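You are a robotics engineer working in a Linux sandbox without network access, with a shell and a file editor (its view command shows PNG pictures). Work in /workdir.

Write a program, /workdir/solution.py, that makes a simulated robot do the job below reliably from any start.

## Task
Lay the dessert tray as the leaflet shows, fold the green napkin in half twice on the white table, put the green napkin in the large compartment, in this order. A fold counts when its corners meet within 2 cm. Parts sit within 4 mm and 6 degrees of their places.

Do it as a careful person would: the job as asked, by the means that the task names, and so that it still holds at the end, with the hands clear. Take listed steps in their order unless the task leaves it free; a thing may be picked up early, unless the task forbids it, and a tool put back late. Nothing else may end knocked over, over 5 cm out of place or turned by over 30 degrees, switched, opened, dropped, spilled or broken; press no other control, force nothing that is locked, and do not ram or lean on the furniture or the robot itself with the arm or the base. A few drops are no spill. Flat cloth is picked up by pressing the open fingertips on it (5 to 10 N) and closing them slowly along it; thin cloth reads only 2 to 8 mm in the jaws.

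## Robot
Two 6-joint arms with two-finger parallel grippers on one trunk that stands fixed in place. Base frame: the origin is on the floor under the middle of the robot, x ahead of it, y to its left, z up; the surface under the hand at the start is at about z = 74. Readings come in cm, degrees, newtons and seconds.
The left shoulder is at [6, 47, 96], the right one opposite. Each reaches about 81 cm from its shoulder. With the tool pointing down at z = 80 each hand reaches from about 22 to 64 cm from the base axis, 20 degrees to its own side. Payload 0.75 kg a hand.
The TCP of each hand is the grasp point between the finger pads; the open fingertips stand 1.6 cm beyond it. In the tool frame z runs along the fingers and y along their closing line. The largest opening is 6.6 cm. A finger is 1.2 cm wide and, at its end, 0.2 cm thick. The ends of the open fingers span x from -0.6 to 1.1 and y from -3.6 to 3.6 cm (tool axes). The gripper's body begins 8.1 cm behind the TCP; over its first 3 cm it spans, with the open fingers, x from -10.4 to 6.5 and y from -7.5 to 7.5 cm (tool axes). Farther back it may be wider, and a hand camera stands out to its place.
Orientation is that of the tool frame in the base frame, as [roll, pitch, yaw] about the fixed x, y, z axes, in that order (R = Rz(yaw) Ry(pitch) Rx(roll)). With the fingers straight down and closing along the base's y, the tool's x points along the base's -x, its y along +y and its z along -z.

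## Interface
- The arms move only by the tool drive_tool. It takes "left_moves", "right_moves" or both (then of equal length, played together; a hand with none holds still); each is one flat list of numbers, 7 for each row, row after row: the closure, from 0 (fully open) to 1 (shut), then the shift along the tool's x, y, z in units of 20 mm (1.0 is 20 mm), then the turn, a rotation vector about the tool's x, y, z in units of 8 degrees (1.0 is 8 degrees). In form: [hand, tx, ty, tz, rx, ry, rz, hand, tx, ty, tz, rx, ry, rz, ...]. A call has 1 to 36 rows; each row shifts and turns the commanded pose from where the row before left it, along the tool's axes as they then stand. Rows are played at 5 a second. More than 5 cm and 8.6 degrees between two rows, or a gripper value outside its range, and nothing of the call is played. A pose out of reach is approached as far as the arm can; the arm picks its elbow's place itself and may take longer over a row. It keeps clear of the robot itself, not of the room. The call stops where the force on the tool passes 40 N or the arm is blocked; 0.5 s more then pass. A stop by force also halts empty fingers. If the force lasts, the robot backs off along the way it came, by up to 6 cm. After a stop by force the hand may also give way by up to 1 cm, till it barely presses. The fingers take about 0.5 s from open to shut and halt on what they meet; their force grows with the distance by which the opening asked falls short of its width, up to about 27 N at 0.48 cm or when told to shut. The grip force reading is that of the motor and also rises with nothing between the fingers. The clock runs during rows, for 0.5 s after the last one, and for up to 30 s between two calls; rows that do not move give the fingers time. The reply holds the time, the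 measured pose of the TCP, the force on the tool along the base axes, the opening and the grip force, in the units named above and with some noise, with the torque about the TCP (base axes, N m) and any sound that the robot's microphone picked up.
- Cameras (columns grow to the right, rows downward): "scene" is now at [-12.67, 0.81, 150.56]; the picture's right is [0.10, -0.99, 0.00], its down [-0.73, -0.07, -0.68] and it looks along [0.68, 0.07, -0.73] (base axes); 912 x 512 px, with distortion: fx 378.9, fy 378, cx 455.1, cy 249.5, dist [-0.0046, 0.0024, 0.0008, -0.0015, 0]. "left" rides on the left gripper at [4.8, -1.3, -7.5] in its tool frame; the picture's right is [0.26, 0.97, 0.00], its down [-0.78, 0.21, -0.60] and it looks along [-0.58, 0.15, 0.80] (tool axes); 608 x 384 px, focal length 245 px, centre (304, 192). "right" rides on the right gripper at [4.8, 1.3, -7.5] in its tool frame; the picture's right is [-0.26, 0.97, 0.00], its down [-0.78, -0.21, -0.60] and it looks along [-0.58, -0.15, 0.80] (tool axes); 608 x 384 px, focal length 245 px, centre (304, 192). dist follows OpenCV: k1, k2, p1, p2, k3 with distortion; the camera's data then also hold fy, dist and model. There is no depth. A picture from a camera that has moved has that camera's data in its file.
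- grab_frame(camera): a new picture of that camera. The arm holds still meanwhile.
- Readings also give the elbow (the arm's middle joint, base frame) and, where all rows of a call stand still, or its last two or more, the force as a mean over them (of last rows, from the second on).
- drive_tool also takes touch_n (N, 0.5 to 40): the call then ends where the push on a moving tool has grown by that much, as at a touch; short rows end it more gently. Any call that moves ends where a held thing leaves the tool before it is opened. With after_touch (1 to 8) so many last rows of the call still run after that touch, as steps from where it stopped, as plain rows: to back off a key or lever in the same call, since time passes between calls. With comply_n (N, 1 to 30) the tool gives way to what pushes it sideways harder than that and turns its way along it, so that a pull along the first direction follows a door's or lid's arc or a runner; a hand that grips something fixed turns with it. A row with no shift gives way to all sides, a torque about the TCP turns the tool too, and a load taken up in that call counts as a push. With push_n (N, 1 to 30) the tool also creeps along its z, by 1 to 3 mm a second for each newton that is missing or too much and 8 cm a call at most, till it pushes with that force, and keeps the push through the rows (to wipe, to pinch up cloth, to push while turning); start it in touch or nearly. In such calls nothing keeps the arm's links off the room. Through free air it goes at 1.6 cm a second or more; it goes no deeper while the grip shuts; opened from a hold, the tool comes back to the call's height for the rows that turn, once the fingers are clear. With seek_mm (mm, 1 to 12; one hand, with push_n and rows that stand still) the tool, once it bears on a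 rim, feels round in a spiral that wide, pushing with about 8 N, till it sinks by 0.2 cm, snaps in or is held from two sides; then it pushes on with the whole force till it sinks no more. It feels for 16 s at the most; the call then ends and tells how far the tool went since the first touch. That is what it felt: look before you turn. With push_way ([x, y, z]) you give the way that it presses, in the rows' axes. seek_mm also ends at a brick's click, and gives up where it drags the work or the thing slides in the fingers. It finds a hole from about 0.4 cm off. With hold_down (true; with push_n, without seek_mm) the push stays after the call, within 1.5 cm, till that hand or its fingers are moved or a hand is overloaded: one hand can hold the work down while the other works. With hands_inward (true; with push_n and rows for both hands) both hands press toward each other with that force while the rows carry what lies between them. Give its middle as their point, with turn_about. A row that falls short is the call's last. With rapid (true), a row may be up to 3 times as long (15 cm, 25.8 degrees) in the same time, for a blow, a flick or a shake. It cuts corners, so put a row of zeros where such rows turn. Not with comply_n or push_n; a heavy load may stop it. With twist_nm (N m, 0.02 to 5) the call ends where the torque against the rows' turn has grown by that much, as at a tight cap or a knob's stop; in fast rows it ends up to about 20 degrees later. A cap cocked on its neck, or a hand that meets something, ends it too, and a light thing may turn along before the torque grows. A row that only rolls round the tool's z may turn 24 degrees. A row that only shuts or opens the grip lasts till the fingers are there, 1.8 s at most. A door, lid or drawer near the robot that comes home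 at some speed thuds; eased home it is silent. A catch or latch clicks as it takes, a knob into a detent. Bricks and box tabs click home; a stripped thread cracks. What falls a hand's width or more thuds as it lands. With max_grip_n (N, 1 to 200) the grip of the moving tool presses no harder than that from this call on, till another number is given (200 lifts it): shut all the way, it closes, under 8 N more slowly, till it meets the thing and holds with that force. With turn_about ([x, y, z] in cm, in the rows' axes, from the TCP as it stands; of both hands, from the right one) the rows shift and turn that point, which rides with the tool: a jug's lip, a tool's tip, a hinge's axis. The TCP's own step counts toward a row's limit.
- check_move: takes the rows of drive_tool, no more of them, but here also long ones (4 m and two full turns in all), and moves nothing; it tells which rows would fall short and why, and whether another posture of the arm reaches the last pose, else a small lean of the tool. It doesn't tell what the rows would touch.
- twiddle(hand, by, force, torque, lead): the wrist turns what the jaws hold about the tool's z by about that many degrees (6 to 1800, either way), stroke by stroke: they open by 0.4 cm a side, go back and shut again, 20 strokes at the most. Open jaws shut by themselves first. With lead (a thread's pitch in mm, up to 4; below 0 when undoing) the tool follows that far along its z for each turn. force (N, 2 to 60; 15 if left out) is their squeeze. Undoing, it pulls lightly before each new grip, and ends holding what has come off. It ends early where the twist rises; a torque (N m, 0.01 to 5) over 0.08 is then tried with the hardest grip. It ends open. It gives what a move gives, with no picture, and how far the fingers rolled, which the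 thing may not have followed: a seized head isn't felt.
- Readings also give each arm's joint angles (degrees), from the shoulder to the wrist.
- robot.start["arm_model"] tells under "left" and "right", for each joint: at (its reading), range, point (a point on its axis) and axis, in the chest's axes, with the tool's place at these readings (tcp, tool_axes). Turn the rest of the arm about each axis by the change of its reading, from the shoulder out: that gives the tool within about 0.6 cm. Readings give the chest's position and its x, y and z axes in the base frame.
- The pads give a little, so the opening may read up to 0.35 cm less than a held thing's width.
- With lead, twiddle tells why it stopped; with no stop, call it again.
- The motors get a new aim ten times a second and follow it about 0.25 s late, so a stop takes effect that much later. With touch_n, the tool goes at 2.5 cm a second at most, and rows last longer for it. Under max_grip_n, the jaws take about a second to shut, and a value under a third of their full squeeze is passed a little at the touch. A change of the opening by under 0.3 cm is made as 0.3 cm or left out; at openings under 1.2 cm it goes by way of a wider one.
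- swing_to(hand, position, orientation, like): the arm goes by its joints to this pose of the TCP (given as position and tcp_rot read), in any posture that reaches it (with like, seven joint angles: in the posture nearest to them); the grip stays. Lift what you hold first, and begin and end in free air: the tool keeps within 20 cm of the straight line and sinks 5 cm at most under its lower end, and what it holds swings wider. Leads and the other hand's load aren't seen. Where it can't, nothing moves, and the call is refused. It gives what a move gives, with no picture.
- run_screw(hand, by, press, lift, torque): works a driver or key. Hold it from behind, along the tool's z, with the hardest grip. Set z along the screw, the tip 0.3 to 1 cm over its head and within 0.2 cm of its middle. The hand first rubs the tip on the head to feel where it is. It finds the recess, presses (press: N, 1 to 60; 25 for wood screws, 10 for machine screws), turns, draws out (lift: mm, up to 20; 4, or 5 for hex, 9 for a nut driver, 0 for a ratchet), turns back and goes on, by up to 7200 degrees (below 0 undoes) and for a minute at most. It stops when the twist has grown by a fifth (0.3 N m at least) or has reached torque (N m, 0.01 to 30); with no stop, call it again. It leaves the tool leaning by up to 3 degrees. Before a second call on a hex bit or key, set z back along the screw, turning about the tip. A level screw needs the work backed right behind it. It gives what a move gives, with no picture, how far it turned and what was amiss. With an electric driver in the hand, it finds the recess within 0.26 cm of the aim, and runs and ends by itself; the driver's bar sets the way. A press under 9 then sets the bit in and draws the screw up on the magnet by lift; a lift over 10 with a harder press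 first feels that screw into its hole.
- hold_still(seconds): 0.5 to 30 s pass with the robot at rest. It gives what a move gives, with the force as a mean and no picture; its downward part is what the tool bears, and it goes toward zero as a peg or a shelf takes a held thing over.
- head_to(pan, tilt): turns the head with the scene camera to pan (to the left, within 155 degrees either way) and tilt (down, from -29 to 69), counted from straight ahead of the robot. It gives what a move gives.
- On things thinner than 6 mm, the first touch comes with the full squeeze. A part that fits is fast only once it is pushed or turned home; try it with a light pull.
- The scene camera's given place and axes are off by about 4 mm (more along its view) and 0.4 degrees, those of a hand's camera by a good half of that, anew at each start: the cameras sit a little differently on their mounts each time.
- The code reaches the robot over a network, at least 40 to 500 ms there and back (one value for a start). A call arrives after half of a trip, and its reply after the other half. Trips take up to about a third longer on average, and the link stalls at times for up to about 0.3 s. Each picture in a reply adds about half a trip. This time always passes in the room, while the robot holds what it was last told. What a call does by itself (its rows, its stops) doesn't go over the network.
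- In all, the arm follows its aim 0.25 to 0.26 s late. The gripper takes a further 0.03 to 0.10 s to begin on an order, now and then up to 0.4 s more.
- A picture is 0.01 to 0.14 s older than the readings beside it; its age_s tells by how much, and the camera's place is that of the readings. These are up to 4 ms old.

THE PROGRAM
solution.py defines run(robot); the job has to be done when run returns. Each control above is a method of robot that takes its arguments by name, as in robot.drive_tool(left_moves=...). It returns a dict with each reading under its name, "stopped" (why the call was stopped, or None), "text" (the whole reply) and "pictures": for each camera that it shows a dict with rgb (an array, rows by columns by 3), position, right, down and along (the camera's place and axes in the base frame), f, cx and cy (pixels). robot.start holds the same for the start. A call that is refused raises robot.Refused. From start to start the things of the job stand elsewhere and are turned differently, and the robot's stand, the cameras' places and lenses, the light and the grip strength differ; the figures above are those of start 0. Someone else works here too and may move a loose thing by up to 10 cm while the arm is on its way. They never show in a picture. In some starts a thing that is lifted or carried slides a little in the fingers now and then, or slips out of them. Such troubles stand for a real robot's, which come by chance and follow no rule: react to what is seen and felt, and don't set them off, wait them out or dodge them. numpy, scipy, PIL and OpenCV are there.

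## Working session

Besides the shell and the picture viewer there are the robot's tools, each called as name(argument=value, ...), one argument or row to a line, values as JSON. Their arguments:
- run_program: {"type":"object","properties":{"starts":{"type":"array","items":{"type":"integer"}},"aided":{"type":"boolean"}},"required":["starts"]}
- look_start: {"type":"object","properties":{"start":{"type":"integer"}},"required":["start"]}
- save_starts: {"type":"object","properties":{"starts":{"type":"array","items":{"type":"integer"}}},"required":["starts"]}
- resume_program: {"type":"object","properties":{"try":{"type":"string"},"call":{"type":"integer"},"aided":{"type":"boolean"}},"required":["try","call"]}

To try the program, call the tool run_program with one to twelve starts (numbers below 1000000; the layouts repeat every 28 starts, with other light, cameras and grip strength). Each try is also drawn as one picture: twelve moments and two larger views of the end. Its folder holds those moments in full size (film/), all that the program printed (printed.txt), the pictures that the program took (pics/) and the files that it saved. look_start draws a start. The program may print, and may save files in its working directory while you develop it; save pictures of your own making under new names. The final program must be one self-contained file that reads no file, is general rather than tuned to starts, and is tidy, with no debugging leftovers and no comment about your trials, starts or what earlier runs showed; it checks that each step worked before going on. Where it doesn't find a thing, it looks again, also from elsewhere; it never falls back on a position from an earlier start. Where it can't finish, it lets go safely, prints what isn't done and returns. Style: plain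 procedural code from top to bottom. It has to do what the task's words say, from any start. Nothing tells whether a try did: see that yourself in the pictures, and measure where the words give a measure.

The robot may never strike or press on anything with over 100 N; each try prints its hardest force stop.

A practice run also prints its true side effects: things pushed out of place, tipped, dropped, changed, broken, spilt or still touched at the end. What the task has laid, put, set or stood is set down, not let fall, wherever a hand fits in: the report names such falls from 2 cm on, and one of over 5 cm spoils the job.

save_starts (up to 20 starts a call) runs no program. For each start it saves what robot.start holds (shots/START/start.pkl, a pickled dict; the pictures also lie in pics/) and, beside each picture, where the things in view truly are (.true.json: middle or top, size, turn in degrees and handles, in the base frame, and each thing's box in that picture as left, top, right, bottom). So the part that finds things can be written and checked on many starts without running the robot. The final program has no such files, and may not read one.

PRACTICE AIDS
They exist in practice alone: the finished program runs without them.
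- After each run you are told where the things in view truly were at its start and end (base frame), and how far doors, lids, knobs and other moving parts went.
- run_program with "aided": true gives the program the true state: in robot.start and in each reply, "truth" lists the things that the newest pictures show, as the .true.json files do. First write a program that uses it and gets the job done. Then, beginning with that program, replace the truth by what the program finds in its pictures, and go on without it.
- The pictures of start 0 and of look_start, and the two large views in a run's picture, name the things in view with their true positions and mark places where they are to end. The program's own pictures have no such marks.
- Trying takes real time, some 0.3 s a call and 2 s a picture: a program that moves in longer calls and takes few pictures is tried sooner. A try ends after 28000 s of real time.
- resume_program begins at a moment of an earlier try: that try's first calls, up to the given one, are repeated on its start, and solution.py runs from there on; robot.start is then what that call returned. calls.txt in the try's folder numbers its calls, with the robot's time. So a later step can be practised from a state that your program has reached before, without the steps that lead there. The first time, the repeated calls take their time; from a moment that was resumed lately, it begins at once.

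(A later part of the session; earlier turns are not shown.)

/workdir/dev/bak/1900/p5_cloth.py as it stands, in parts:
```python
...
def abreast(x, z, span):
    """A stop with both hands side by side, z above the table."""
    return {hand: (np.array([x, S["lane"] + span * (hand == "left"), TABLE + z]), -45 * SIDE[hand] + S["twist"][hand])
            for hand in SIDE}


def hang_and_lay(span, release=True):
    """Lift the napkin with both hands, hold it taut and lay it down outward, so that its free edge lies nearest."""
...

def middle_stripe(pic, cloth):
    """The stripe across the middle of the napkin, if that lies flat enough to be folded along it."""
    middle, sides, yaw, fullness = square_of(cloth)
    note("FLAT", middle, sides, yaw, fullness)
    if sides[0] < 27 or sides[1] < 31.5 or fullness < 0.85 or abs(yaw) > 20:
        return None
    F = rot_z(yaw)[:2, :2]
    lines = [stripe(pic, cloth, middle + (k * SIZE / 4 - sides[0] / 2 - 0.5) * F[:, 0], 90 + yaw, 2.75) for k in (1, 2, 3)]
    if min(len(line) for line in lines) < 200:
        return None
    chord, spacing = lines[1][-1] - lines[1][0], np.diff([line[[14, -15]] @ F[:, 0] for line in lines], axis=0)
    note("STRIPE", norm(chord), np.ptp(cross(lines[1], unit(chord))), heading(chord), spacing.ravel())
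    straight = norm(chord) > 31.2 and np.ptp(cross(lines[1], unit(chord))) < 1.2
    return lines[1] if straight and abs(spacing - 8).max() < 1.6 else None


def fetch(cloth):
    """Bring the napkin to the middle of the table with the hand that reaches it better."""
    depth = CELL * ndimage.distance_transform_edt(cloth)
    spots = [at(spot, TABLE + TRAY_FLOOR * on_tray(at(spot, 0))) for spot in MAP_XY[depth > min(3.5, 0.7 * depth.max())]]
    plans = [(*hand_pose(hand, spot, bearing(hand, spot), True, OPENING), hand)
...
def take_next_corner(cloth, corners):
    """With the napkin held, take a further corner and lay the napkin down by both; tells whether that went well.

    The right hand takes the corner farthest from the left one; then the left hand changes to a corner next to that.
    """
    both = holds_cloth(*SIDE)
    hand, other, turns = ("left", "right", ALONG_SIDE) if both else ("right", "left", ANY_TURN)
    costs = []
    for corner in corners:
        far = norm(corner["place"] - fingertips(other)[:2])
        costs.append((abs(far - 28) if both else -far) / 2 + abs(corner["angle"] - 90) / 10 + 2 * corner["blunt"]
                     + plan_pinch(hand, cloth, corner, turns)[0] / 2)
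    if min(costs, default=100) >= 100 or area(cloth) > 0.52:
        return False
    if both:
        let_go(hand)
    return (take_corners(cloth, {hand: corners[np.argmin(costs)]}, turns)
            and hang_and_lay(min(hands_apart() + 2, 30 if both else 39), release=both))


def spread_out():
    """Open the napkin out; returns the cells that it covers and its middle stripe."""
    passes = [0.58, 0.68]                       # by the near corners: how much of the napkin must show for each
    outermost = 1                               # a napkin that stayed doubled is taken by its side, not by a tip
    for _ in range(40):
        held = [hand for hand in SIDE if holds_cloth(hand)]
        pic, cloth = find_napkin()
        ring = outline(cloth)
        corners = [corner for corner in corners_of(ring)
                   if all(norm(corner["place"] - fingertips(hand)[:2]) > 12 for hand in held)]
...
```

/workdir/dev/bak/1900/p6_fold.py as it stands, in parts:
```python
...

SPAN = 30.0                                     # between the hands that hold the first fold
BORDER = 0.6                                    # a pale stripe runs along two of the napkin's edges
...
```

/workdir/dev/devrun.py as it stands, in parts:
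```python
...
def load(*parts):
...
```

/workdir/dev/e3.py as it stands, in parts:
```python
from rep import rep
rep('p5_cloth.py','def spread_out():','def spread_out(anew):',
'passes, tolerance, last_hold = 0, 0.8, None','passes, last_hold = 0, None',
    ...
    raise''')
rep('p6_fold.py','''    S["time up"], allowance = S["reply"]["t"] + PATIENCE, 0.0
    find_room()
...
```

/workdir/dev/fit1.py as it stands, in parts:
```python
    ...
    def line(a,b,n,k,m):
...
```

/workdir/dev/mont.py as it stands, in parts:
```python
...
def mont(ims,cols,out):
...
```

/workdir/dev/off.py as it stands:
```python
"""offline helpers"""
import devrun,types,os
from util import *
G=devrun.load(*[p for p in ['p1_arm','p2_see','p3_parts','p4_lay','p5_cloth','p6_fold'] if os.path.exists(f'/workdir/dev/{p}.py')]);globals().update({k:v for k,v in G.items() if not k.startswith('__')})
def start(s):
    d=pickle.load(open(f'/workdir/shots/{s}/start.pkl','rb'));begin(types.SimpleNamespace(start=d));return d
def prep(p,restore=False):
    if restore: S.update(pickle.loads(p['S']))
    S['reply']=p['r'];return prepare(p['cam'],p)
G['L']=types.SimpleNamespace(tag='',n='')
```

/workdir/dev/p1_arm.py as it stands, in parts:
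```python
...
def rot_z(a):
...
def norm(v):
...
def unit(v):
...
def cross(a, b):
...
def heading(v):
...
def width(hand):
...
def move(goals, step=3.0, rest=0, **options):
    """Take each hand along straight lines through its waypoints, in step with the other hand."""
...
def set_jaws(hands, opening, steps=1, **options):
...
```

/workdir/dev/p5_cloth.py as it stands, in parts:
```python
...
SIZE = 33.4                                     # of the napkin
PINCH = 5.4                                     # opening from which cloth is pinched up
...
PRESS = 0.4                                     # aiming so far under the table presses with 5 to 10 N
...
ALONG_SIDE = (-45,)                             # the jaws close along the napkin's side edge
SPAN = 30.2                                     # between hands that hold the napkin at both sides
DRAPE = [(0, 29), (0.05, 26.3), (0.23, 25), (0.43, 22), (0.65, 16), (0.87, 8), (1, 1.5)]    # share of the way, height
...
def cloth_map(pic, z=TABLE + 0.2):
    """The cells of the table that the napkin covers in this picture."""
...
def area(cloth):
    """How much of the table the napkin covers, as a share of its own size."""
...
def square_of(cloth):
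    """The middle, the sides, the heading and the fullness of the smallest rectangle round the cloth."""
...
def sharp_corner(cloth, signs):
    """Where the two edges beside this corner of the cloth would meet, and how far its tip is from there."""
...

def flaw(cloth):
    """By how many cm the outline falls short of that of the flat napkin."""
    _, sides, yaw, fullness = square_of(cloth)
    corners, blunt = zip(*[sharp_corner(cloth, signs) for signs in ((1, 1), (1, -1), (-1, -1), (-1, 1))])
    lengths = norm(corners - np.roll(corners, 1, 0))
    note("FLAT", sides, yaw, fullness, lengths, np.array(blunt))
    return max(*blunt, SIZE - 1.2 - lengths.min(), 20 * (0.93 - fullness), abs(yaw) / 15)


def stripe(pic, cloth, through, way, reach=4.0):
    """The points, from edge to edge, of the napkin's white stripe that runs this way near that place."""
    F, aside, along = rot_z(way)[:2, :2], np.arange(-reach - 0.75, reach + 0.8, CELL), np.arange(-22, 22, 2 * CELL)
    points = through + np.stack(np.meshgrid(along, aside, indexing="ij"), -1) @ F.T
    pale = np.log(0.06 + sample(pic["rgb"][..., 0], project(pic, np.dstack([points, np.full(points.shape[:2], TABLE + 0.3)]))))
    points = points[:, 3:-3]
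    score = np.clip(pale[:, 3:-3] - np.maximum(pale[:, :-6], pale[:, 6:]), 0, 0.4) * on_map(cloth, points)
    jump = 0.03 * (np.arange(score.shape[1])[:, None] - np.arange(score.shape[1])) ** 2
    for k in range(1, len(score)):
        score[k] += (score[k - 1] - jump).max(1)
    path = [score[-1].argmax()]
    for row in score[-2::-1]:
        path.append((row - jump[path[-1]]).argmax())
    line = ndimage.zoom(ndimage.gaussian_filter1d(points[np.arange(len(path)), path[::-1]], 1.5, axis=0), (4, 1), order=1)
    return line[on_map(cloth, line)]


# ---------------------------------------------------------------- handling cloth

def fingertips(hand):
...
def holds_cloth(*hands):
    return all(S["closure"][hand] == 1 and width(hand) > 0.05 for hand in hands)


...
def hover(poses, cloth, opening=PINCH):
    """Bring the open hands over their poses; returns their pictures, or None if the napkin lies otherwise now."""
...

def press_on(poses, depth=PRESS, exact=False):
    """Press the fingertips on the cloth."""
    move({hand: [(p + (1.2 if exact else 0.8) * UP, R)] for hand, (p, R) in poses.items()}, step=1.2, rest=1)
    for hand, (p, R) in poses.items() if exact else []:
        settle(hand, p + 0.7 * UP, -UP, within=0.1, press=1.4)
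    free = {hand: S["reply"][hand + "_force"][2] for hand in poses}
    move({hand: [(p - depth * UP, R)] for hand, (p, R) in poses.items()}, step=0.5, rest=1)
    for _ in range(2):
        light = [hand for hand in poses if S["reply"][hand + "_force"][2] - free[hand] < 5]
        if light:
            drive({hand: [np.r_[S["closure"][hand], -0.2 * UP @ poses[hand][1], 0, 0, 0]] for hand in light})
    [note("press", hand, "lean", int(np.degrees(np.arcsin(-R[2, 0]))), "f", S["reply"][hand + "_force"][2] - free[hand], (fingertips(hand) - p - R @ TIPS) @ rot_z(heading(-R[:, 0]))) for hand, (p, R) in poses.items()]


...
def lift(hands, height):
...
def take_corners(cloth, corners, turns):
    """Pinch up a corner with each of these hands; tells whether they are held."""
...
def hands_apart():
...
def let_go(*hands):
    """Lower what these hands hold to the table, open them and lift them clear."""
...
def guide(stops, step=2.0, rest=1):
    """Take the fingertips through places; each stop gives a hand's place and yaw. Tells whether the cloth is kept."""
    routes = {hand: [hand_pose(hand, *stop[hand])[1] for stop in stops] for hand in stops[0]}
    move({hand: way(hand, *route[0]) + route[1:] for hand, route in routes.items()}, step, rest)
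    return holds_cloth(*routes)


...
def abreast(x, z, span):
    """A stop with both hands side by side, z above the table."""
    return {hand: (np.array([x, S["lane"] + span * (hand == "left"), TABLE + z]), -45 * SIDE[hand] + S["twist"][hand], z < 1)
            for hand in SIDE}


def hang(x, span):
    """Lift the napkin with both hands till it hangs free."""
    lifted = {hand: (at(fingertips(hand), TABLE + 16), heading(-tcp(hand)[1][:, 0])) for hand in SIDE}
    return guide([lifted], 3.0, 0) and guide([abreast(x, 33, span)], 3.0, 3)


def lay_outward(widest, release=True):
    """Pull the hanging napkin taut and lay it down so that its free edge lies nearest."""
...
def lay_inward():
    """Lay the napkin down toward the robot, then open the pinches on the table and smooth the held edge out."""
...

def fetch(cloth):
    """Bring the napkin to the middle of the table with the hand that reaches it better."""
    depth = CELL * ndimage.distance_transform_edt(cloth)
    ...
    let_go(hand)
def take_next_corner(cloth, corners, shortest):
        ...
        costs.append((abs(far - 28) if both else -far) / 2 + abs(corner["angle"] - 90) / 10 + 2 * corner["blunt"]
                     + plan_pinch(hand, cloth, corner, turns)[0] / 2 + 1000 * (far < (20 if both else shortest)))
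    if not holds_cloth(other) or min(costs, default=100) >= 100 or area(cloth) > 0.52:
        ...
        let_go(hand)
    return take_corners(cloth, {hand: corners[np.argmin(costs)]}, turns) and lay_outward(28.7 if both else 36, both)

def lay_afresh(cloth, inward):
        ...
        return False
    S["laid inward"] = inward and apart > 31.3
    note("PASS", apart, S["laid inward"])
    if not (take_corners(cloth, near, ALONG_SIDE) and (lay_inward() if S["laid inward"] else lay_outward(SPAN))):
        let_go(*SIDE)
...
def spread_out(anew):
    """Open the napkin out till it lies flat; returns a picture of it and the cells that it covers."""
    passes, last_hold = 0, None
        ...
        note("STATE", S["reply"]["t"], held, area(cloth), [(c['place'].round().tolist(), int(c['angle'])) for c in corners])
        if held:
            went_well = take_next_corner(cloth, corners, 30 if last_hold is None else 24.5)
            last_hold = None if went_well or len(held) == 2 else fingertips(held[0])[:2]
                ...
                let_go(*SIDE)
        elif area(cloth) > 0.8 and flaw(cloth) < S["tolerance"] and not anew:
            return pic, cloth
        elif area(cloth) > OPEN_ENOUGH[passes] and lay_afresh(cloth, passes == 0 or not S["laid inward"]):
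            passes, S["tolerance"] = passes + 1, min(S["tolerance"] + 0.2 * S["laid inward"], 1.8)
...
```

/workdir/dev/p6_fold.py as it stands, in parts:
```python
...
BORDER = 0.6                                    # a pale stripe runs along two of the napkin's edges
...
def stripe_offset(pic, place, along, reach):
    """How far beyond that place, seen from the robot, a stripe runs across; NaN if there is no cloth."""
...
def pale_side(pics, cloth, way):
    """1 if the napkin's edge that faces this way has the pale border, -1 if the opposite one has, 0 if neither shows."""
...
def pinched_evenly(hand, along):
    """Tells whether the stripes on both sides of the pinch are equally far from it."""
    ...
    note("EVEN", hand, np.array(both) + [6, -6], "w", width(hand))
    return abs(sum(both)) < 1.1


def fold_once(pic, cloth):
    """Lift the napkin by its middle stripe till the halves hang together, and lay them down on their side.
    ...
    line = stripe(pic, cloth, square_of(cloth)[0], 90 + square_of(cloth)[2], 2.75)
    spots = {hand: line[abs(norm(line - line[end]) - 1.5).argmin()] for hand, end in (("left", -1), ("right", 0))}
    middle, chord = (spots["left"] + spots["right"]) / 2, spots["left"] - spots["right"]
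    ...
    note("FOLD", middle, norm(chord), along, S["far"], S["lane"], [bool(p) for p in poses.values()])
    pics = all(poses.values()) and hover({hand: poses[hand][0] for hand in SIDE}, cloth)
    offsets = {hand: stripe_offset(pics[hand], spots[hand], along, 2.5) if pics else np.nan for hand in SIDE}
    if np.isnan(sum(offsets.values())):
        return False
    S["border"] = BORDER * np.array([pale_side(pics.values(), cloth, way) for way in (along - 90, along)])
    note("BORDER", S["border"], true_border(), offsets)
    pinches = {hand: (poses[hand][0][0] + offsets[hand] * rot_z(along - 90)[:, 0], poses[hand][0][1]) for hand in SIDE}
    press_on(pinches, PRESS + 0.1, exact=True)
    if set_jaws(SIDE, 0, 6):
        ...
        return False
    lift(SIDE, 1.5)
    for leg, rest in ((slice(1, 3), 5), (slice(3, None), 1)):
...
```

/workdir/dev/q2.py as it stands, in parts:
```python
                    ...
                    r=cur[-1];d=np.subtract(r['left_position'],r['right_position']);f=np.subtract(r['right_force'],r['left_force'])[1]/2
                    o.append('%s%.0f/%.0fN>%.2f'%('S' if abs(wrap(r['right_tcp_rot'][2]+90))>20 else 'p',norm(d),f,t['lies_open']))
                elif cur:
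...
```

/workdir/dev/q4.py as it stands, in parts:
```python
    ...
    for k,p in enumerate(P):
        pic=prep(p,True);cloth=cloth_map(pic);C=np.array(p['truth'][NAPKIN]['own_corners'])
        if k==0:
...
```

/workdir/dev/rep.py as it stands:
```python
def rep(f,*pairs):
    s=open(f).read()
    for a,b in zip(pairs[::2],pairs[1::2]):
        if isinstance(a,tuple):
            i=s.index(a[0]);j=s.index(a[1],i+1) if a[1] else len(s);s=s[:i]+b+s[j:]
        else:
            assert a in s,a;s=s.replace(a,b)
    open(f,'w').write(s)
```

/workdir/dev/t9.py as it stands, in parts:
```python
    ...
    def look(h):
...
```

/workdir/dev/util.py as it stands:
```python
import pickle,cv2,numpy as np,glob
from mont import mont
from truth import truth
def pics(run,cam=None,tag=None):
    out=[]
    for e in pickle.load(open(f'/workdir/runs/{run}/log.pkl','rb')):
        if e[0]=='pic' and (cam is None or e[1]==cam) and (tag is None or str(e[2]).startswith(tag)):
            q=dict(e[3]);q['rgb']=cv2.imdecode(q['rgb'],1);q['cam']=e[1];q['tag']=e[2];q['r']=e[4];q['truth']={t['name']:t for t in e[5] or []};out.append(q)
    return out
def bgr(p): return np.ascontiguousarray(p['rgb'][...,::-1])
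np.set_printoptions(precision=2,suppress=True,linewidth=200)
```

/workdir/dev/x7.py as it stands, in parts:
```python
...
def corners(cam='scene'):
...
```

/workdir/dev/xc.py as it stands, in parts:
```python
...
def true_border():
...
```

View /workdir/dev/a.png

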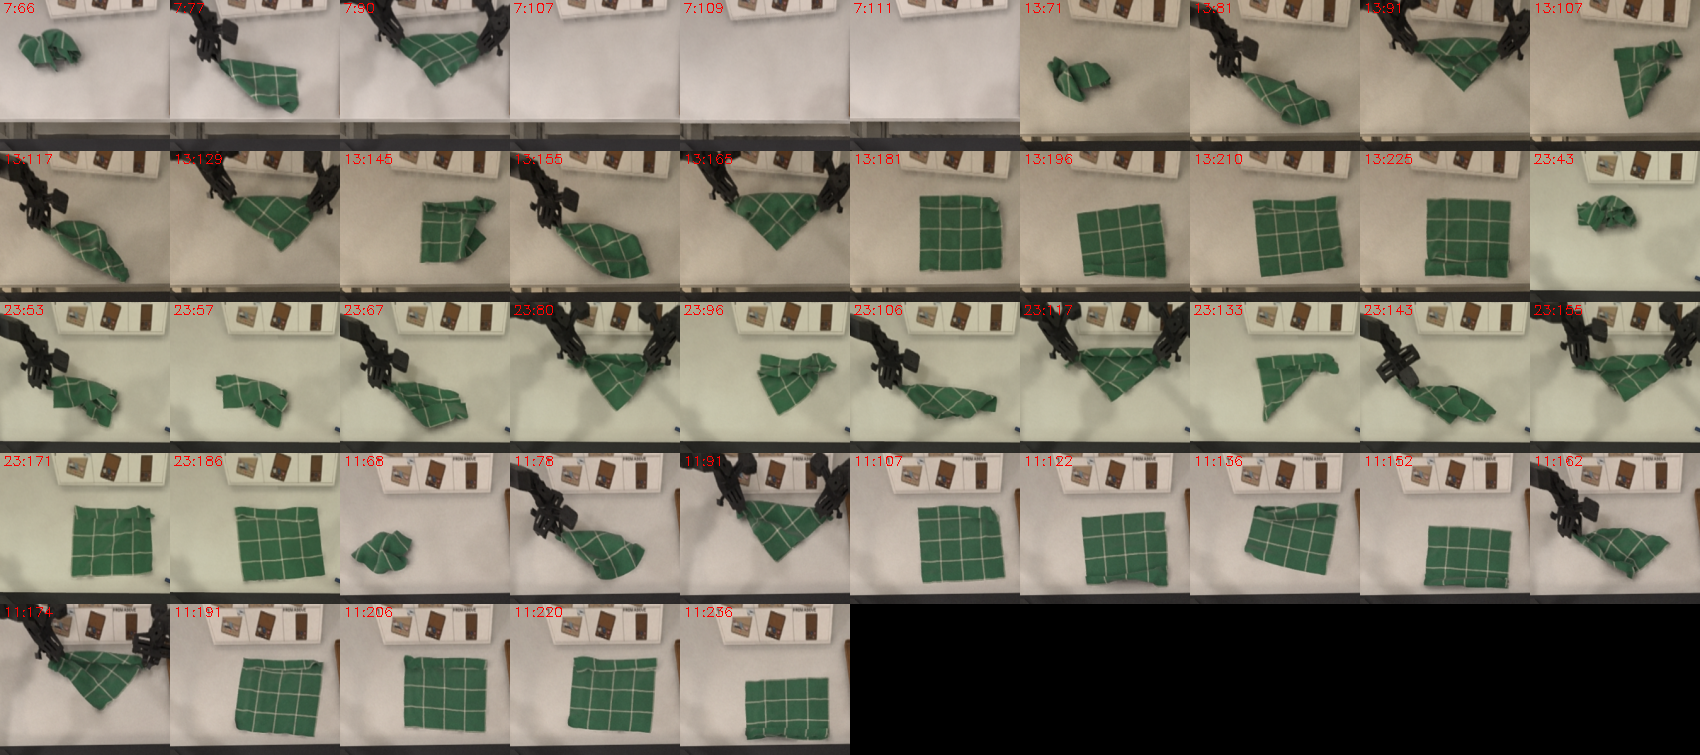

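```bash
cd /workdir/runs; grep -E 'STOP|STRETCH|SHORT' 061_start{7,10,5,2}/out.txt | grep -v quick_start| cut -c1-190; grep -h SMOOTH 061_start{11,13,17}/out.txt; sed -n '/FOLD/,/EVEN right/p' 061_start17/out.txt | grep -v shade; grep -h FLAT 061_start{17,10}/out.txt; cd ../dev; N=4 python mv.py 061 11:118,124,232 13:221,227 17:173,174,163
```

```text
061_start7/out.txt:88 STRETCH 33.14 34.9 36 True -2.3 1.9
061_start7/out.txt:102 STRETCH 26.46 28.38 28.7 False -10.4 5.4
061_start7/out.txt:  STOP 103 guide>move>follow>drive stopped in row 1 (left hand): the held thing left the tool; the commanded pose is now the measured one
061_start10/out.txt:88 STRETCH 31.38 31.45 36 True 3.8 -3.3
061_start10/out.txt:  STOP 97 take_corners>pinch>set_jaws>drive stopped in row 3 (left hand): the held thing left the tool; the commanded pose is now the measured one
061_start10/out.txt:102 STRETCH 27.14 27.42 28.7 True 7.6 -3.2
061_start10/out.txt:  STOP 170 take_corners>pinch>set_jaws>drive stopped in row 3 (left hand): the held thing left the tool; the commanded pose is now the measured one
061_start5/out.txt:108 STRETCH 25.71 25.95 28.7 True 3.3 -3.8
061_start5/out.txt:148 STRETCH 30.46 30.81 36 True 5.5 -2.4
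061_start5/out.txt:  STOP 157 take_corners>pinch>set_jaws>drive stopped in row 3 (left hand): the held thing left the tool; the commanded pose is now the measured one
061_start5/out.txt:186 STRETCH 29.47 28.45 36 True 3.5 -0.8
061_start2/out.txt:  STOP 58 slide_tray>move>follow>drive stopped in row 10 (right hand): the held thing left the tool; the commanded pose is now the measured one
061_start2/out.txt:  STOP 74 slide_tray>move>follow>drive stopped in row 13 (right hand): the held thing left the tool; the commanded pose is now the measured one
061_start2/out.txt:149 STRETCH 32.43 32.63 36 True 5.5 -3.7
061_start2/out.txt:230 STRETCH 26.42 28.59 28.7 False -12.0 0.2
061_start2/out.txt:  STOP 258 take_corners>pinch>set_jaws>drive stopped in row 3 (left hand): the held thing left the tool; the commanded pose is now the measured one
119 SMOOTH [11.5, -7.1, 17.7] [10.2, 11.2, 5.3] [29.29 23.53 74.28] [28.77 -6.14 74.07]
149 SMOOTH [11.0, -7.9, 18.9] [10.4, 11.0, 7.3] [29.11 23.75 74.23] [28.94 -5.92 74.15]
233 SMOOTH [12.1, -8.1, 16.2] [11.2, 11.7, 7.4] [29.14 23.72 74.27] [28.89 -6.14 74.16]
193 SMOOTH [11.9, -4.4, 18.3] [11.8, 9.8, 8.6] [32.2  24.29 74.23] [31.95 -6.03 74.35]
222 SMOOTH [10.3, -5.4, 15.4] [10.5, 10.7, 8.3] [31.8  24.23 74.14] [31.73 -5.7  74.37]
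124 SMOOTH [10.8, -7.0, 8.1] [10.5, 10.2, 10.1] [31.43 24.35 74.14] [32.08 -4.77 74.36]
154 SMOOTH [11.3, -5.6, 10.9] [10.4, 10.3, 6.8] [31.98 24.41 74.09] [31.84 -4.83 74.33]
193 SMOOTH [11.1, -7.2, 7.5] [10.5, 10.5, 10.6] [31.62 24.14 74.07] [31.85 -5.01 74.31]
157 FOLD [42.15  9.45] 29.12 89.5 60 -5.25 [True, True]
160 differ 0.25
160 differ 0.25
160 BORDER [ 0.6 -0.6] [ 1. -1.] {'left': np.float64(0.2623911773973162), 'right': np.float64(0.25)}
170 press left lean 0 f 13.2 [ 0.2   0.27 -0.16]
170 press right lean 16 f 6.4 [ 0.37 -0.49  0.23]
173 EVEN left [ 5.59 -5.5 ] w 0.0
174 EVEN right [ 6.58 -5.84] w 0.0
127 FLAT [30.37 33.06] 8.13 0.93 [27.21 32.75 29.84 32.47] [0.38 0.73 0.29 0.23]
142 FLAT [31.01 33.02] 8.13 0.9 [30.02 31.71 27.15 32.59] [0.51 0.86 1.01 0.56]
157 FLAT [32.08 33.07] -0.51 0.94 [31.43 32.78 31.04 32.03] [0.43 0.2  0.66 0.46]
181 FLAT [31.9  33.34] -1.01 0.93 [31.1  32.88 28.94 32.91] [0.49 0.2  0.36 0.77]
196 FLAT [31.5  33.25] 0.0 0.95 [30.65 32.76 31.32 31.5 ] [0.32 0.34 0.63 0.27]
107 FLAT [29.68 32.71] -2.73 0.94 [28.44 31.58 28.76 32.04] [0.24 1.15 0.16 0.62]
122 FLAT [32.77 32.92] 0.47 0.96 [32.5  32.51 31.18 32.51] [0.29 0.22 0.23 0.59]
151 FLAT [32.04 32.99] 12.14 0.85 [25.68 32.63 30.95 30.48] [0.41 0.4  0.41 2.45]
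```

View /workdir/dev/a.png

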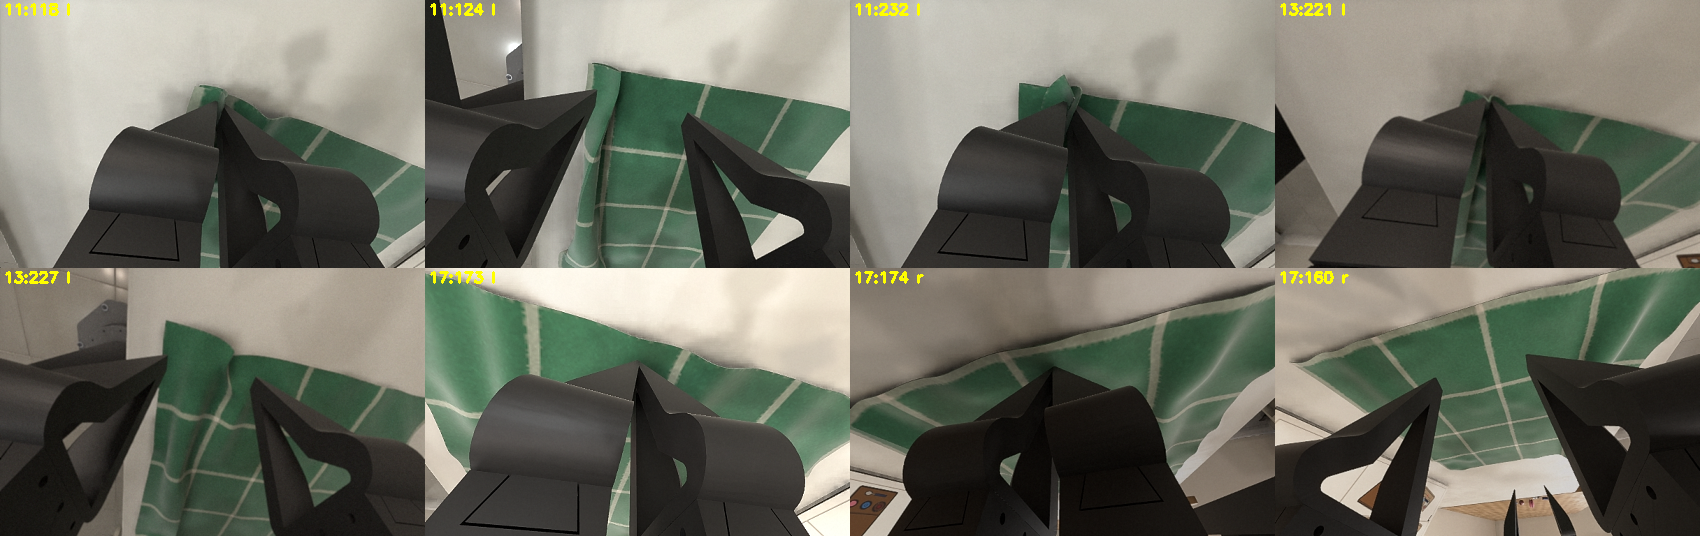

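```bash
cd /workdir/dev; cat > q5.py <<'E'
from off import *
import glob
tot={}
for d in sorted(glob.glob('/workdir/runs/05[289]_*')+glob.glob('/workdir/runs/061_*')):
    if not os.path.exists(d+'/log.pkl'): continue
    log=[e for e in pickle.load(open(d+'/log.pkl','rb')) if e[0]=='drive_tool']
    for k,e in enumerate(log[:-2]):
        if 'fold_once>set_jaws' in e[2] and 'set_jaws' not in log[k-1][2]:
            a,b,c=log[k-1][3],e[3],log[k+1][3]
            print(d[14:],e[4],*['| %s f%s>%s w%.2f>%.2f'%(h[0],np.round(a[h+'_force']).astype(int),np.round(b[h+'_force']).astype(int),b[h+'_gripper_width'],c[h+'_gripper_width']) for h in SIDE],'%.1fs'%(b['t']-a['t']),bool(b['stopped']))
        elif 'pinch>set_jaws' in e[2] and len(e[1])==2 and 'set_jaws' not in log[k-1][2]:
            for h in SIDE: tot.setdefault(h,[]).append(log[k+2][3][h+'_gripper_width']>0.05)
print({h:(sum(v),len(v)) for h,v in tot.items()})
E
python q5.py; python - <<'E'
import pickle,numpy as np
for e in pickle.load(open('/workdir/runs/061_start7/log.pkl','rb')):
    if e[0]=='drive_tool' and 99<=e[4]<=106: r=e[3];print(e[4],e[2],r['left_position'],r['right_position'],r['left_gripper_width'],r['right_gripper_width'])
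E
```

```text
052_start0 26 | l f[-6  4 13]>[-6  5 12] w0.18>0.18 | r f[ -8 -11  11]>[-4 -4  9] w0.21>0.21 12.2s False
058_start10 575 | l f[-2  1 16]>[-2  1 16] w0.83>0.20 | r f[ 5  3 14]>[-1 -1 10] w0.22>0.22 7.9s False
058_start18 662 | l f[-6  3 14]>[-4  2 12] w0.19>0.19 | r f[-5 -5 12]>[-3 -3 12] w0.59>0.59 7.0s False
059_start0 186 | l f[-4  5 16]>[-4  3 11] w0.72>0.18 | r f[-2 -3 11]>[-5 -4 12] w0.84>0.84 8.1s False
059_start10 213 | l f[-10   6  12]>[-6  3 10] w0.19>0.20 | r f[-2 -2 11]>[-1 -2 12] w0.73>0.73 8.0s False
059_start10 303 | l f[-12   5  11]>[-3  3  7] w0.20>0.20 | r f[ 1 -1 11]>[ 3  1 12] w0.22>0.22 3.2s False
059_start10 363 | l f[-11   7  12]>[-7  5 10] w0.22>0.22 | r f[-1 -1  8]>[-10  -7   7] w0.22>0.22 8.0s False
059_start11 176 | l f[-10   6  10]>[-4  3  7] w0.22>0.22 | r f[-12 -13  11]>[-8 -8  8] w0.22>0.22 8.0s False
059_start12 137 | l f[-2  2 15]>[ 2 -1 16] w0.79>0.20 | r f[-4 -5  9]>[-2 -2 10] w0.20>0.20 7.6s False
059_start12 283 | l f[-8  6 12]>[-4  2  9] w0.22>0.22 | r f[-11 -10  11]>[-8 -7  9] w0.20>0.20 7.7s False
059_start13 122 | l f[-3  2 10]>[-3  1  6] w0.00>0.00 | r f[-12 -12  10]>[-2 -1 10] w0.23>0.23 8.1s False
059_start13 161 | l f[-1 -1 12]>[-4  1 12] w0.23>0.23 | r f[10  8 12]>[ 3  3 11] w0.69>0.69 7.5s False
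059_start17 221 | l f[-1  0 13]>[ 0  0 11] w0.00>0.00 | r f[-1 -2 10]>[0 0 9] w0.20>0.20 8.4s False
059_start17 241 | l f[-12   6  10]>[-6  3  1] w0.90>0.20 | r f[-13 -10  10]>[-6 -5  2] w0.90>0.92 2.8s True
059_start23 107 | l f[-11   7  12]>[-7  4 11] w0.00>0.00 | r f[-8 -7 10]>[-1 -2  9] w0.22>0.22 7.6s False
059_start23 149 | l f[-10   6  11]>[-9  4  7] w0.00>0.00 | r f[-4 -6 11]>[-5 -6 10] w0.22>0.22 7.2s False
059_start23 184 | l f[-2  0 13]>[-4  2 10] w0.22>0.22 | r f[ 6  6 11]>[5 5 8] w0.22>0.22 7.7s False
059_start23 234 | l f[-3  0 14]>[-6  4 10] w0.18>0.22 | r f[-11  -9  10]>[-12  -9   8] w0.22>0.22 3.4s False
059_start23 288 | l f[-8  4 12]>[-3  2 13] w0.83>0.22 | r f[-11  -9   9]>[-3 -2 10] w0.22>0.22 8.0s False
059_start23 346 | l f[-5  2  9]>[ 0 -1  8] w0.18>0.18 | r f[-11 -11  12]>[3 3 9] w0.22>0.22 12.3s False
059_start27 106 | l f[ 1 -1 14]>[ 0 -1 13] w0.76>0.20 | r f[-2 -2 12]>[-7 -4 10] w0.23>0.23 7.6s False
059_start7 119 | l f[-14   9   9]>[0 1 7] w0.22>0.22 | r f[ 3  1 10]>[ 1  0 10] w0.20>0.20 7.9s False
059_start7 257 | l f[-12   6  10]>[-1  0  8] w0.20>0.20 | r f[-5 -3  9]>[-2 -1  8] w0.84>0.84 12.2s False
061_start17 171 | l f[ 1  2 16]>[ 2  0 15] w0.00>0.00 | r f[-6 -6  9]>[-6 -4  8] w0.00>0.00 14.3s False
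{'left': (78, 78), 'right': (78, 78)}
99 lift>move>follow>drive [46.84, 14.75, 77.35] [58.29, -7.57, 76.11] 0.22 0.25
100 guide>move>follow>drive [46.54, 14.88, 91.84] [57.96, -7.92, 91.3] 0.22 0.25
101 guide>move>follow>drive [28.18, 20.46, 109.09] [28.58, -6.39, 109.03] 0.22 0.25
102 lay_outward>move>follow>drive [28.04, 22.61, 109.05] [28.34, -6.27, 109.08] 0.06 0.25
103 guide>move>follow>drive [28.12, 22.76, 109.06] [28.36, -6.29, 109.1] 0.06 0.25
104 take_next_corner>lay_outward>set_jaws>drive [28.11, 22.78, 109.06] [28.36, -6.29, 109.11] 5.38 5.43
105 guide>move>follow>drive [59.03, 23.03, 81.4] [59.47, -6.91, 81.6] 5.38 5.43
106 park>move>follow>drive [26.84, 65.95, 99.85] [26.71, -66.49, 99.48] 5.38 5.43
```

```bash
cd /workdir/dev; grep -h -E 'EVEN' ../runs/05[28]_*/out.txt | cut -c1-80; echo; for s in 0 7 10 11 12 13 17 23 27; do grep -A3 -E 'press right' ../runs/059_start$s/out.txt | grep -m3 'EVEN left' | cut -d' ' -f3-6 | tr '\n' ' '; done; echo; cat > q6.py <<'E'
from off import *
import glob
o=[]
for d in sorted(glob.glob('/workdir/runs/0[45][0-9]_*')):
    if not os.path.exists(d+'/log.pkl') or d[14:17] in('059',): continue
    log=pickle.load(open(d+'/log.pkl','rb'));inw=False
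    for e in log:
        if e[0]=='drive_tool' and 'hang_and_lay>set_jaws' in e[2]: inw=e[3]['left_position'][0]<42
        if e[0]=='pic' and e[1]=='scene' and inw:
            inw=False;t=[t for t in e[5] if t['name']==NAPKIN][0];C=np.array(t['own_corners'])
            if t['lies_open']>.65: print(d[14:],e[3]['n'],t['lies_open'],norm(C-np.roll(C,-1,0)).round(1),C[:,2]-74);p=[p for p in pics(d[14:],'scene') if p['n']==e[3]['n']][0];o.append(cv2.putText(cv2.resize(bgr(p)[200:370,310:550],(340,240)),d[14:],(3,14),0,.5,(0,0,255),1))
o=o[-10:];o+=[o[0]*0]*(-len(o)%5);mont(o,5,'a.png')
E
python q6.py
```

```text
28 EVEN left [ 6.75 -5.5 ] excess -0.0 w 0.18
30 EVEN right [ 6.23 -6.  ] excess 0.58 w 0.21
577 EVEN left [ 6.75 -6.  ] excess -0.5 w 0.2
579 EVEN right [ 6.5 -6.5] excess 0.35 w 0.22
664 EVEN left [ 6.5  -6.25] excess 0.2 w 0.19
666 EVEN right [ 5.22 -7.96] excess -1.19 w 0.19
671 EVEN right [ 4.97 -8.  ] excess -1.48 w 0.21
676 EVEN right [ 4.69 -8.01] excess -1.77 w 0.21
681 EVEN right [ 4.7  -8.09] excess -1.84 w 0.21
686 EVEN right [ 4.71 -8.01] excess -1.75 w 0.19

left [ 6.5  left [ 6.5 -6. left [ 6.75 -6.11] left [ 2.5 -4.5] left [ 2.75 -3.02] left [ 5.85 -6.25] left [ 5.72 -6.5 left [ 5.78 -6.5 left [ 5.54 -6.5 left [ 6.12 -6.25] left [ 7.21 -5.25] left [ 7.29 -5. left [ 7.23 -5. left [ 2.5 -5.5] left [ 5.96 -6.25] left [ 3. -5.] left [ 6.5  left [ 2.75 -5. left [ 2.78 -5. left [ 5.75 -6.5 left [ 7.26 -4.76] left [ 6.78 -5.5 
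050_start0 16 0.86 [28.  32.8 27.6 31.1] [0.1 0.1 0.3 0.1]
050_start0 95 0.86 [32.1 25.4 32.6 27.6] [0.2 0.3 0.6 0.1]
050_start0 198 0.73 [26.  22.3 30.1 30.3] [0.1 0.3 2.9 0.1]
050_start0 250 0.8 [29.7 19.1 30.9 28.4] [0.3 0.8 1.2 0.1]
050_start0 280 0.82 [30.5 25.6 32.3 23.5] [0.2 1.  1.1 0.1]
050_start0 332 0.72 [28.3 28.8 22.5 29.8] [0.1 0.1 0.6 0.1]
050_start0 401 0.8 [26.9 27.8 27.  28.4] [0.1 0.1 0.1 0.9]
050_start0 471 0.82 [27.9 30.2 24.7 27.8] [0.2 0.1 0.1 0.1]
051_start0 16 0.84 [27.8 32.8 30.4 30.9] [0.1 0.1 0.1 0.1]
052_start0 15 0.83 [26.5 32.7 27.7 32.8] [0.1 0.1 0.2 0.1]
058_start1 898 0.77 [24.8 32.7 26.1 31.3] [0.1 0.1 0.5 0.9]
058_start10 564 0.83 [27.4 33.1 29.7 32.5] [0.1 0.1 0.1 0.1]
058_start18 651 0.86 [28.6 33.1 25.7 32.9] [0.1 0.1 0.9 0.1]
058_start18 708 0.81 [18.5 30.7 25.4 33.2] [0.1 0.1 0.8 0.3]
058_start18 758 0.81 [33.2 29.6 32.5 25.2] [0.5 0.2 0.1 0.3]
```

View /workdir/dev/a.png

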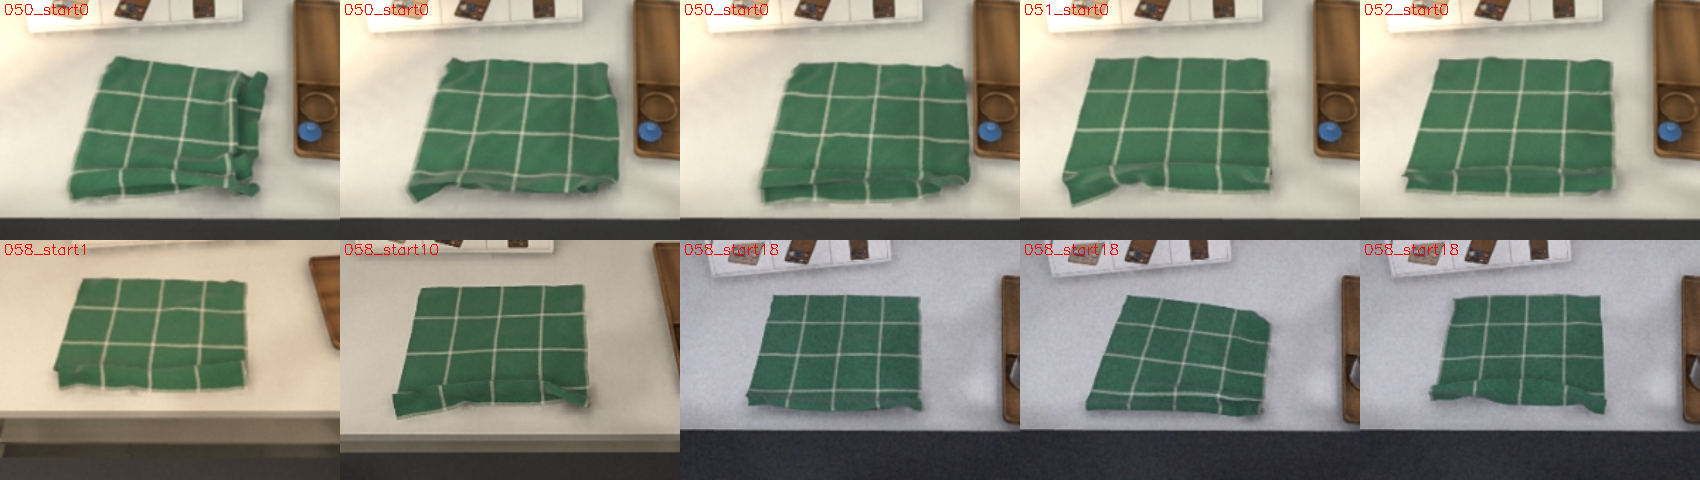

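```bash
cd /workdir/dev; cat ../runs/05[289]_*/out.txt ../runs/061*/out.txt | grep -A2 BORDER | grep press | tr -d '[]' | awk '{n[$3]++;x[$3]+=$8;y[$3]+=$9;yy[$3]+=$9*$9} END{for(h in n)print h,n[h],x[h]/n[h],y[h]/n[h],sqrt(yy[h]/n[h]-(y[h]/n[h])^2)}'; python - <<'E'
import pickle,numpy as np,glob
for d in sorted(glob.glob('/workdir/runs/061_*')+glob.glob('/workdir/runs/059_*')):
  prev=None
  for e in pickle.load(open(d+'/log.pkl','rb')):
    if e[0]=='drive_tool':
        r=e[3]
        for h in('left','right'):
            if prev and 0.1<prev[h+'_gripper_width']<1.5 and r[h+'_gripper_width']<0.13 and 'quick' not in e[2] and 'even_out' not in e[2]: print(d[14:],e[4],e[2][:22],h,prev[h+'_gripper_width'],r[h+'_gripper_width'],np.round(r['left_position']),np.round(r['right_position']),bool(r['stopped']))
        prev=r
E
cat > e4.py <<'E'
from rep import rep
rep('p5_cloth.py',
('def flaw(cloth)','def stripe(pic'),'',
'''# ---------------------------------------------------------------- handling cloth''','''def middle_stripe(pic, cloth):
    """The stripe across the middle of the napkin, if that lies flat enough, with its far corners sharp."""
    _, sides, yaw, fullness = square_of(cloth)
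    (left, right), blunt = zip(*[sharp_corner(cloth, (1, side)) for side in (1, -1)])
    note("FLAT", sides, yaw, fullness, norm(left - right), np.array(blunt))
    if sides[0] < 25.5 or fullness < 0.82 or abs(yaw) > 15 or max(*blunt, SIZE - 0.7 - norm(left - right)) > S["tolerance"]:
        return None
    along = heading(left - right)
    out = rot_z(along - 90)[:2, 0]
    lines = [stripe(pic, cloth, (left + right) / 2 - k * SIZE / 4 * out, along, 2.75) for k in (1, 2)]
    if min(len(line) for line in lines) < 200:
        return None
    chord = lines[1][-1] - lines[1][0]
    spacing = -np.diff([ends @ out for ends in [np.array([right, left])] + [line[[14, -15]] for line in lines]], axis=0)
    note("STRIPE", norm(chord), np.ptp(cross(lines[1], unit(chord))), heading(chord), spacing.ravel())
    straight = norm(chord) > 31.2 and np.ptp(cross(lines[1], unit(chord))) < 1.2
    return lines[1] if straight and abs(spacing - 8.1).max() < 1.2 else None


# ---------------------------------------------------------------- handling cloth''',
'width(hand) > 0.05 for','width(hand) > 0.11 for',
'''    move({hand: way(hand, *route[0]) + route[1:] for hand, route in routes.items()}, step, rest)
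    return holds_cloth(*routes)''','''    move({hand: way(hand, *route[0]) + route[1:] for hand, route in routes.items()}, step, rest)
    return holds_cloth(*routes) and all(norm(tcp(hand)[0] - routes[hand][-1][0]) < 5 for hand in routes)''',
'Tells whether the cloth is kept.','Tells whether the cloth got there.',
''' + S["twist"][hand], z < 1)''',''' + S["twist"][hand])''',
('def hang(x','def fetch'),'''def hang_and_lay(span, inward=False, release=True):
    """Lift the napkin with both hands, hold it taut and lay it down, away from the robot or toward it.

    The edge that hung free comes to lie flat: nearest if it is laid outward, farthest if it is laid inward.
    """
    if inward:
        first, last = min(S["edge"] + 37, S["far"] + 2), S["edge"] + 5.5
    else:
        first, last = S["edge"] + 0.5, min(S["edge"] + 31, S["far"] - 1)
    lifted = {hand: (at(fingertips(hand), TABLE + 16), heading(-tcp(hand)[1][:, 0])) for hand in SIDE}
    laid = (guide([lifted], 3.0, 0) and guide([abreast(first + (last - first) / 8, 33, span)], 3.0, 3)
            and guide([abreast(first + share * (last - first), z, span) for share, z in DRAPE], 2.5))
    if laid and release:
        set_jaws(SIDE, PINCH, 2)
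        guide([abreast(last + (-1 if inward else 2), 6, span)], 1.5, 0)
    return laid


''',
'''    return take_corners(cloth, {hand: corners[np.argmin(costs)]}, turns) and lay_outward(28.7 if both else 36, both)''',
'''    return (take_corners(cloth, {hand: corners[np.argmin(costs)]}, turns)
            and hang_and_lay(min(hands_apart() + 4, 27.5) if both else min(hands_apart() + 2.5, 37), release=both))''',
'(far < (20 if both else shortest))','(far < (21 if both else shortest))',
'''and (lay_inward() if S["laid inward"] else lay_outward(SPAN))):''','''and hang_and_lay(np.interp(hands_apart(), (23, 29.7), (26, SPAN)), inward)):''',
'''    S["laid inward"] = inward and apart > 31.3''','''    inward = S["laid inward"] = inward and apart > 31.0''',
'''returns a picture of it and the cells that it covers.''','''returns the cells that it covers and its middle stripe.''',
'''        if held:
            went''','''        line = None if held or anew or area(cloth) < 0.7 else middle_stripe(pic, cloth)
        if line is not None:
            return cloth, line
        if held:
            went''',
('        elif area(cloth) > 0.8 and flaw','        elif area(cloth) > OPEN'),'',
'SPAN = 30.2 ','SPAN = 30.0 ')
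rep('p6_fold.py',
'    return abs(sum(both)) < 1.1','    return abs(sum(both)) < 1.4',
('def fold_once(pic','    spots = {'),'''def pinch_stripe(poses, spots, along, pics):
    """Pinch up both ends of the middle stripe, each again if need be; tells whether both are held squarely."""
    out = rot_z(along - 90)[:, 0]
    for _ in range(3):
        offsets = {hand: stripe_offset(pic, spots[hand], along, 3.5) for hand, pic in pics.items()}
        note("OFFSETS", offsets)
        if np.isnan(sum(offsets.values())):
            break
        pinches = {hand: (poses[hand][0] + offsets[hand] * out, poses[hand][1]) for hand in pics}
        press_on(pinches, exact=True)
        if set_jaws(pinches, 0, 4):
            set_jaws(pinches, 0)
        move({hand: [(p + UP, R)] for hand, (p, R) in pinches.items()}, rest=1)
        amiss = {hand: pinches[hand] for hand in pinches if not (holds_cloth(hand) and pinched_evenly(hand, along))}
        if not amiss:
            return holds_cloth(*SIDE)
        for hand in amiss:
            if holds_cloth(hand):               # opened on the table, the fingers smooth the pinch out again
                press_on({hand: amiss[hand]})
        set_jaws(amiss, PINCH, 2)
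        move({hand: [(p + 4.5 * UP - R[:, 2], R)] for hand, (p, R) in amiss.items()}, step=1.5, rest=1)
        L.tag='above'
        pics = {hand: look(hand) for hand in amiss}
        L.tag=''
    let_go(*SIDE)
    return False


def fold_once(cloth, line):
    """Lift the napkin by its middle stripe till the halves hang together, and lay them down on their side.

    Both hands keep hold of the fold, which ends nearest to the robot. Tells whether that went well.
    """
''',
('    pics = all(poses.values())','    lift(SIDE, 1.5)'),'''    pics = all(poses.values()) and hover({hand: poses[hand][0] for hand in SIDE}, cloth)
    if not pics:
        return False
    S["border"] = BORDER * np.array([pale_side(pics.values(), cloth, way) for way in (along - 90, along)])
    note("BORDER", S["border"], true_border())
    if not pinch_stripe({hand: poses[hand][0] for hand in SIDE}, spots, along, pics):
        return False
''')
rep('p5_cloth.py','def press_on(poses, depth=PRESS, exact=False):','def press_on(poses, exact=False):','p - depth * UP','p - PRESS * UP')
E
python e4.py; cat > q7.py <<'E'
from off import *
for r,n in (('052_start0',15),('058_start1',898),('058_start10',564),('058_start18',651),('058_start18',708),('058_start18',758),('050_start0',401),('050_start0',471),('061_start13',196),('061_start11',122),('059_start13',108),('059_start23',96)):
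    p=[p for p in pics(r,'scene') if p['n']==n][0];pic=prep(p,True);S['tolerance']=.8;print(r,n,middle_stripe(pic,cloth_map(pic)) is not None)
E
python q7.py
```

```text
left 25 0.1212 0.2268 0.111381
right 25 0.1848 -0.1472 0.174895
059_start19 153 lift>move>follow>drive left 0.22 0.06 [45. 13. 78.] [ 27. -67. 100.] True
059_start5 157 lift>move>follow>drive left 0.3 0.12 [47.  5. 77.] [ 28. -68. 100.] False
059_start5 158 guide>move>follow>driv left 0.12 0.12 [47.  5. 92.] [ 28. -68. 100.] False
059_start5 159 guide>move>follow>driv left 0.12 0.12 [ 31.   2. 118.] [ 28. -68. 100.] False
059_start5 160 guide>move>follow>driv left 0.12 0.09 [43. 30. 76.] [ 28. -68. 100.] False
061_start7 102 lay_outward>move>follo left 0.22 0.06 [ 28.  23. 109.] [ 28.  -6. 109.] False
 FLAT [28.21 33.15] -2.07 0.94 31.79 [0.13 0.26]
052_start0 15 False
 FLAT [25.57 32.97] -1.33 0.95 32.02 [0.62 0.09]
 STRIPE 32.35 0.0 88.5 [7.83 7.61 8.12 8.34]
058_start1 898 True
 FLAT [29.2  33.96] 1.07 0.88 32.24 [0.27 0.51]
 STRIPE 31.85 0.42 91.29 [7.33 7.85 8.39 8.35]
058_start10 564 True
 FLAT [28.92 33.03] -0.81 0.95 32.49 [0.23 0.15]
 STRIPE 31.85 0.48 89.8 [7.6  7.85 8.36 8.35]
058_start18 651 True
 FLAT [28.94 33.02] -7.77 0.89 32.55 [0.17 2.19]
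058_start18 708 False
 FLAT [29.24 33.11] -1.74 0.89 31.86 [1.18 0.29]
058_start18 758 False
 FLAT [29.46 33.01] -2.79 0.86 30.4 [0.9  0.59]
050_start0 401 False
 FLAT [28.76 33.34] -1.49 0.9 32.0 [1.15 0.68]
050_start0 471 False
 FLAT [29.7  33.48] 5.53 0.88 32.7 [0.17 0.26]
 STRIPE 32.72 0.18 97.84 [7.34 8.1  8.6  8.35]
061_start13 196 True
 FLAT [29.59 33.13] 3.18 0.89 32.47 [0.13 0.3 ]
 STRIPE 32.22 0.39 94.6 [7.63 8.05 8.56 8.39]
061_start11 122 True
 FLAT [29.25 33.5 ] 0.0 0.95 32.73 [0.72 0.42]
 STRIPE 33.1 0.57 88.32 [ 7.1   7.1  10.85 10.11]
059_start13 108 False
 FLAT [29.86 32.84] 1.27 0.96 32.44 [0.26 0.4 ]
 STRIPE 32.59 0.22 91.14 [ 7.6   7.6  11.35 11.6 ]
059_start23 96 False
```

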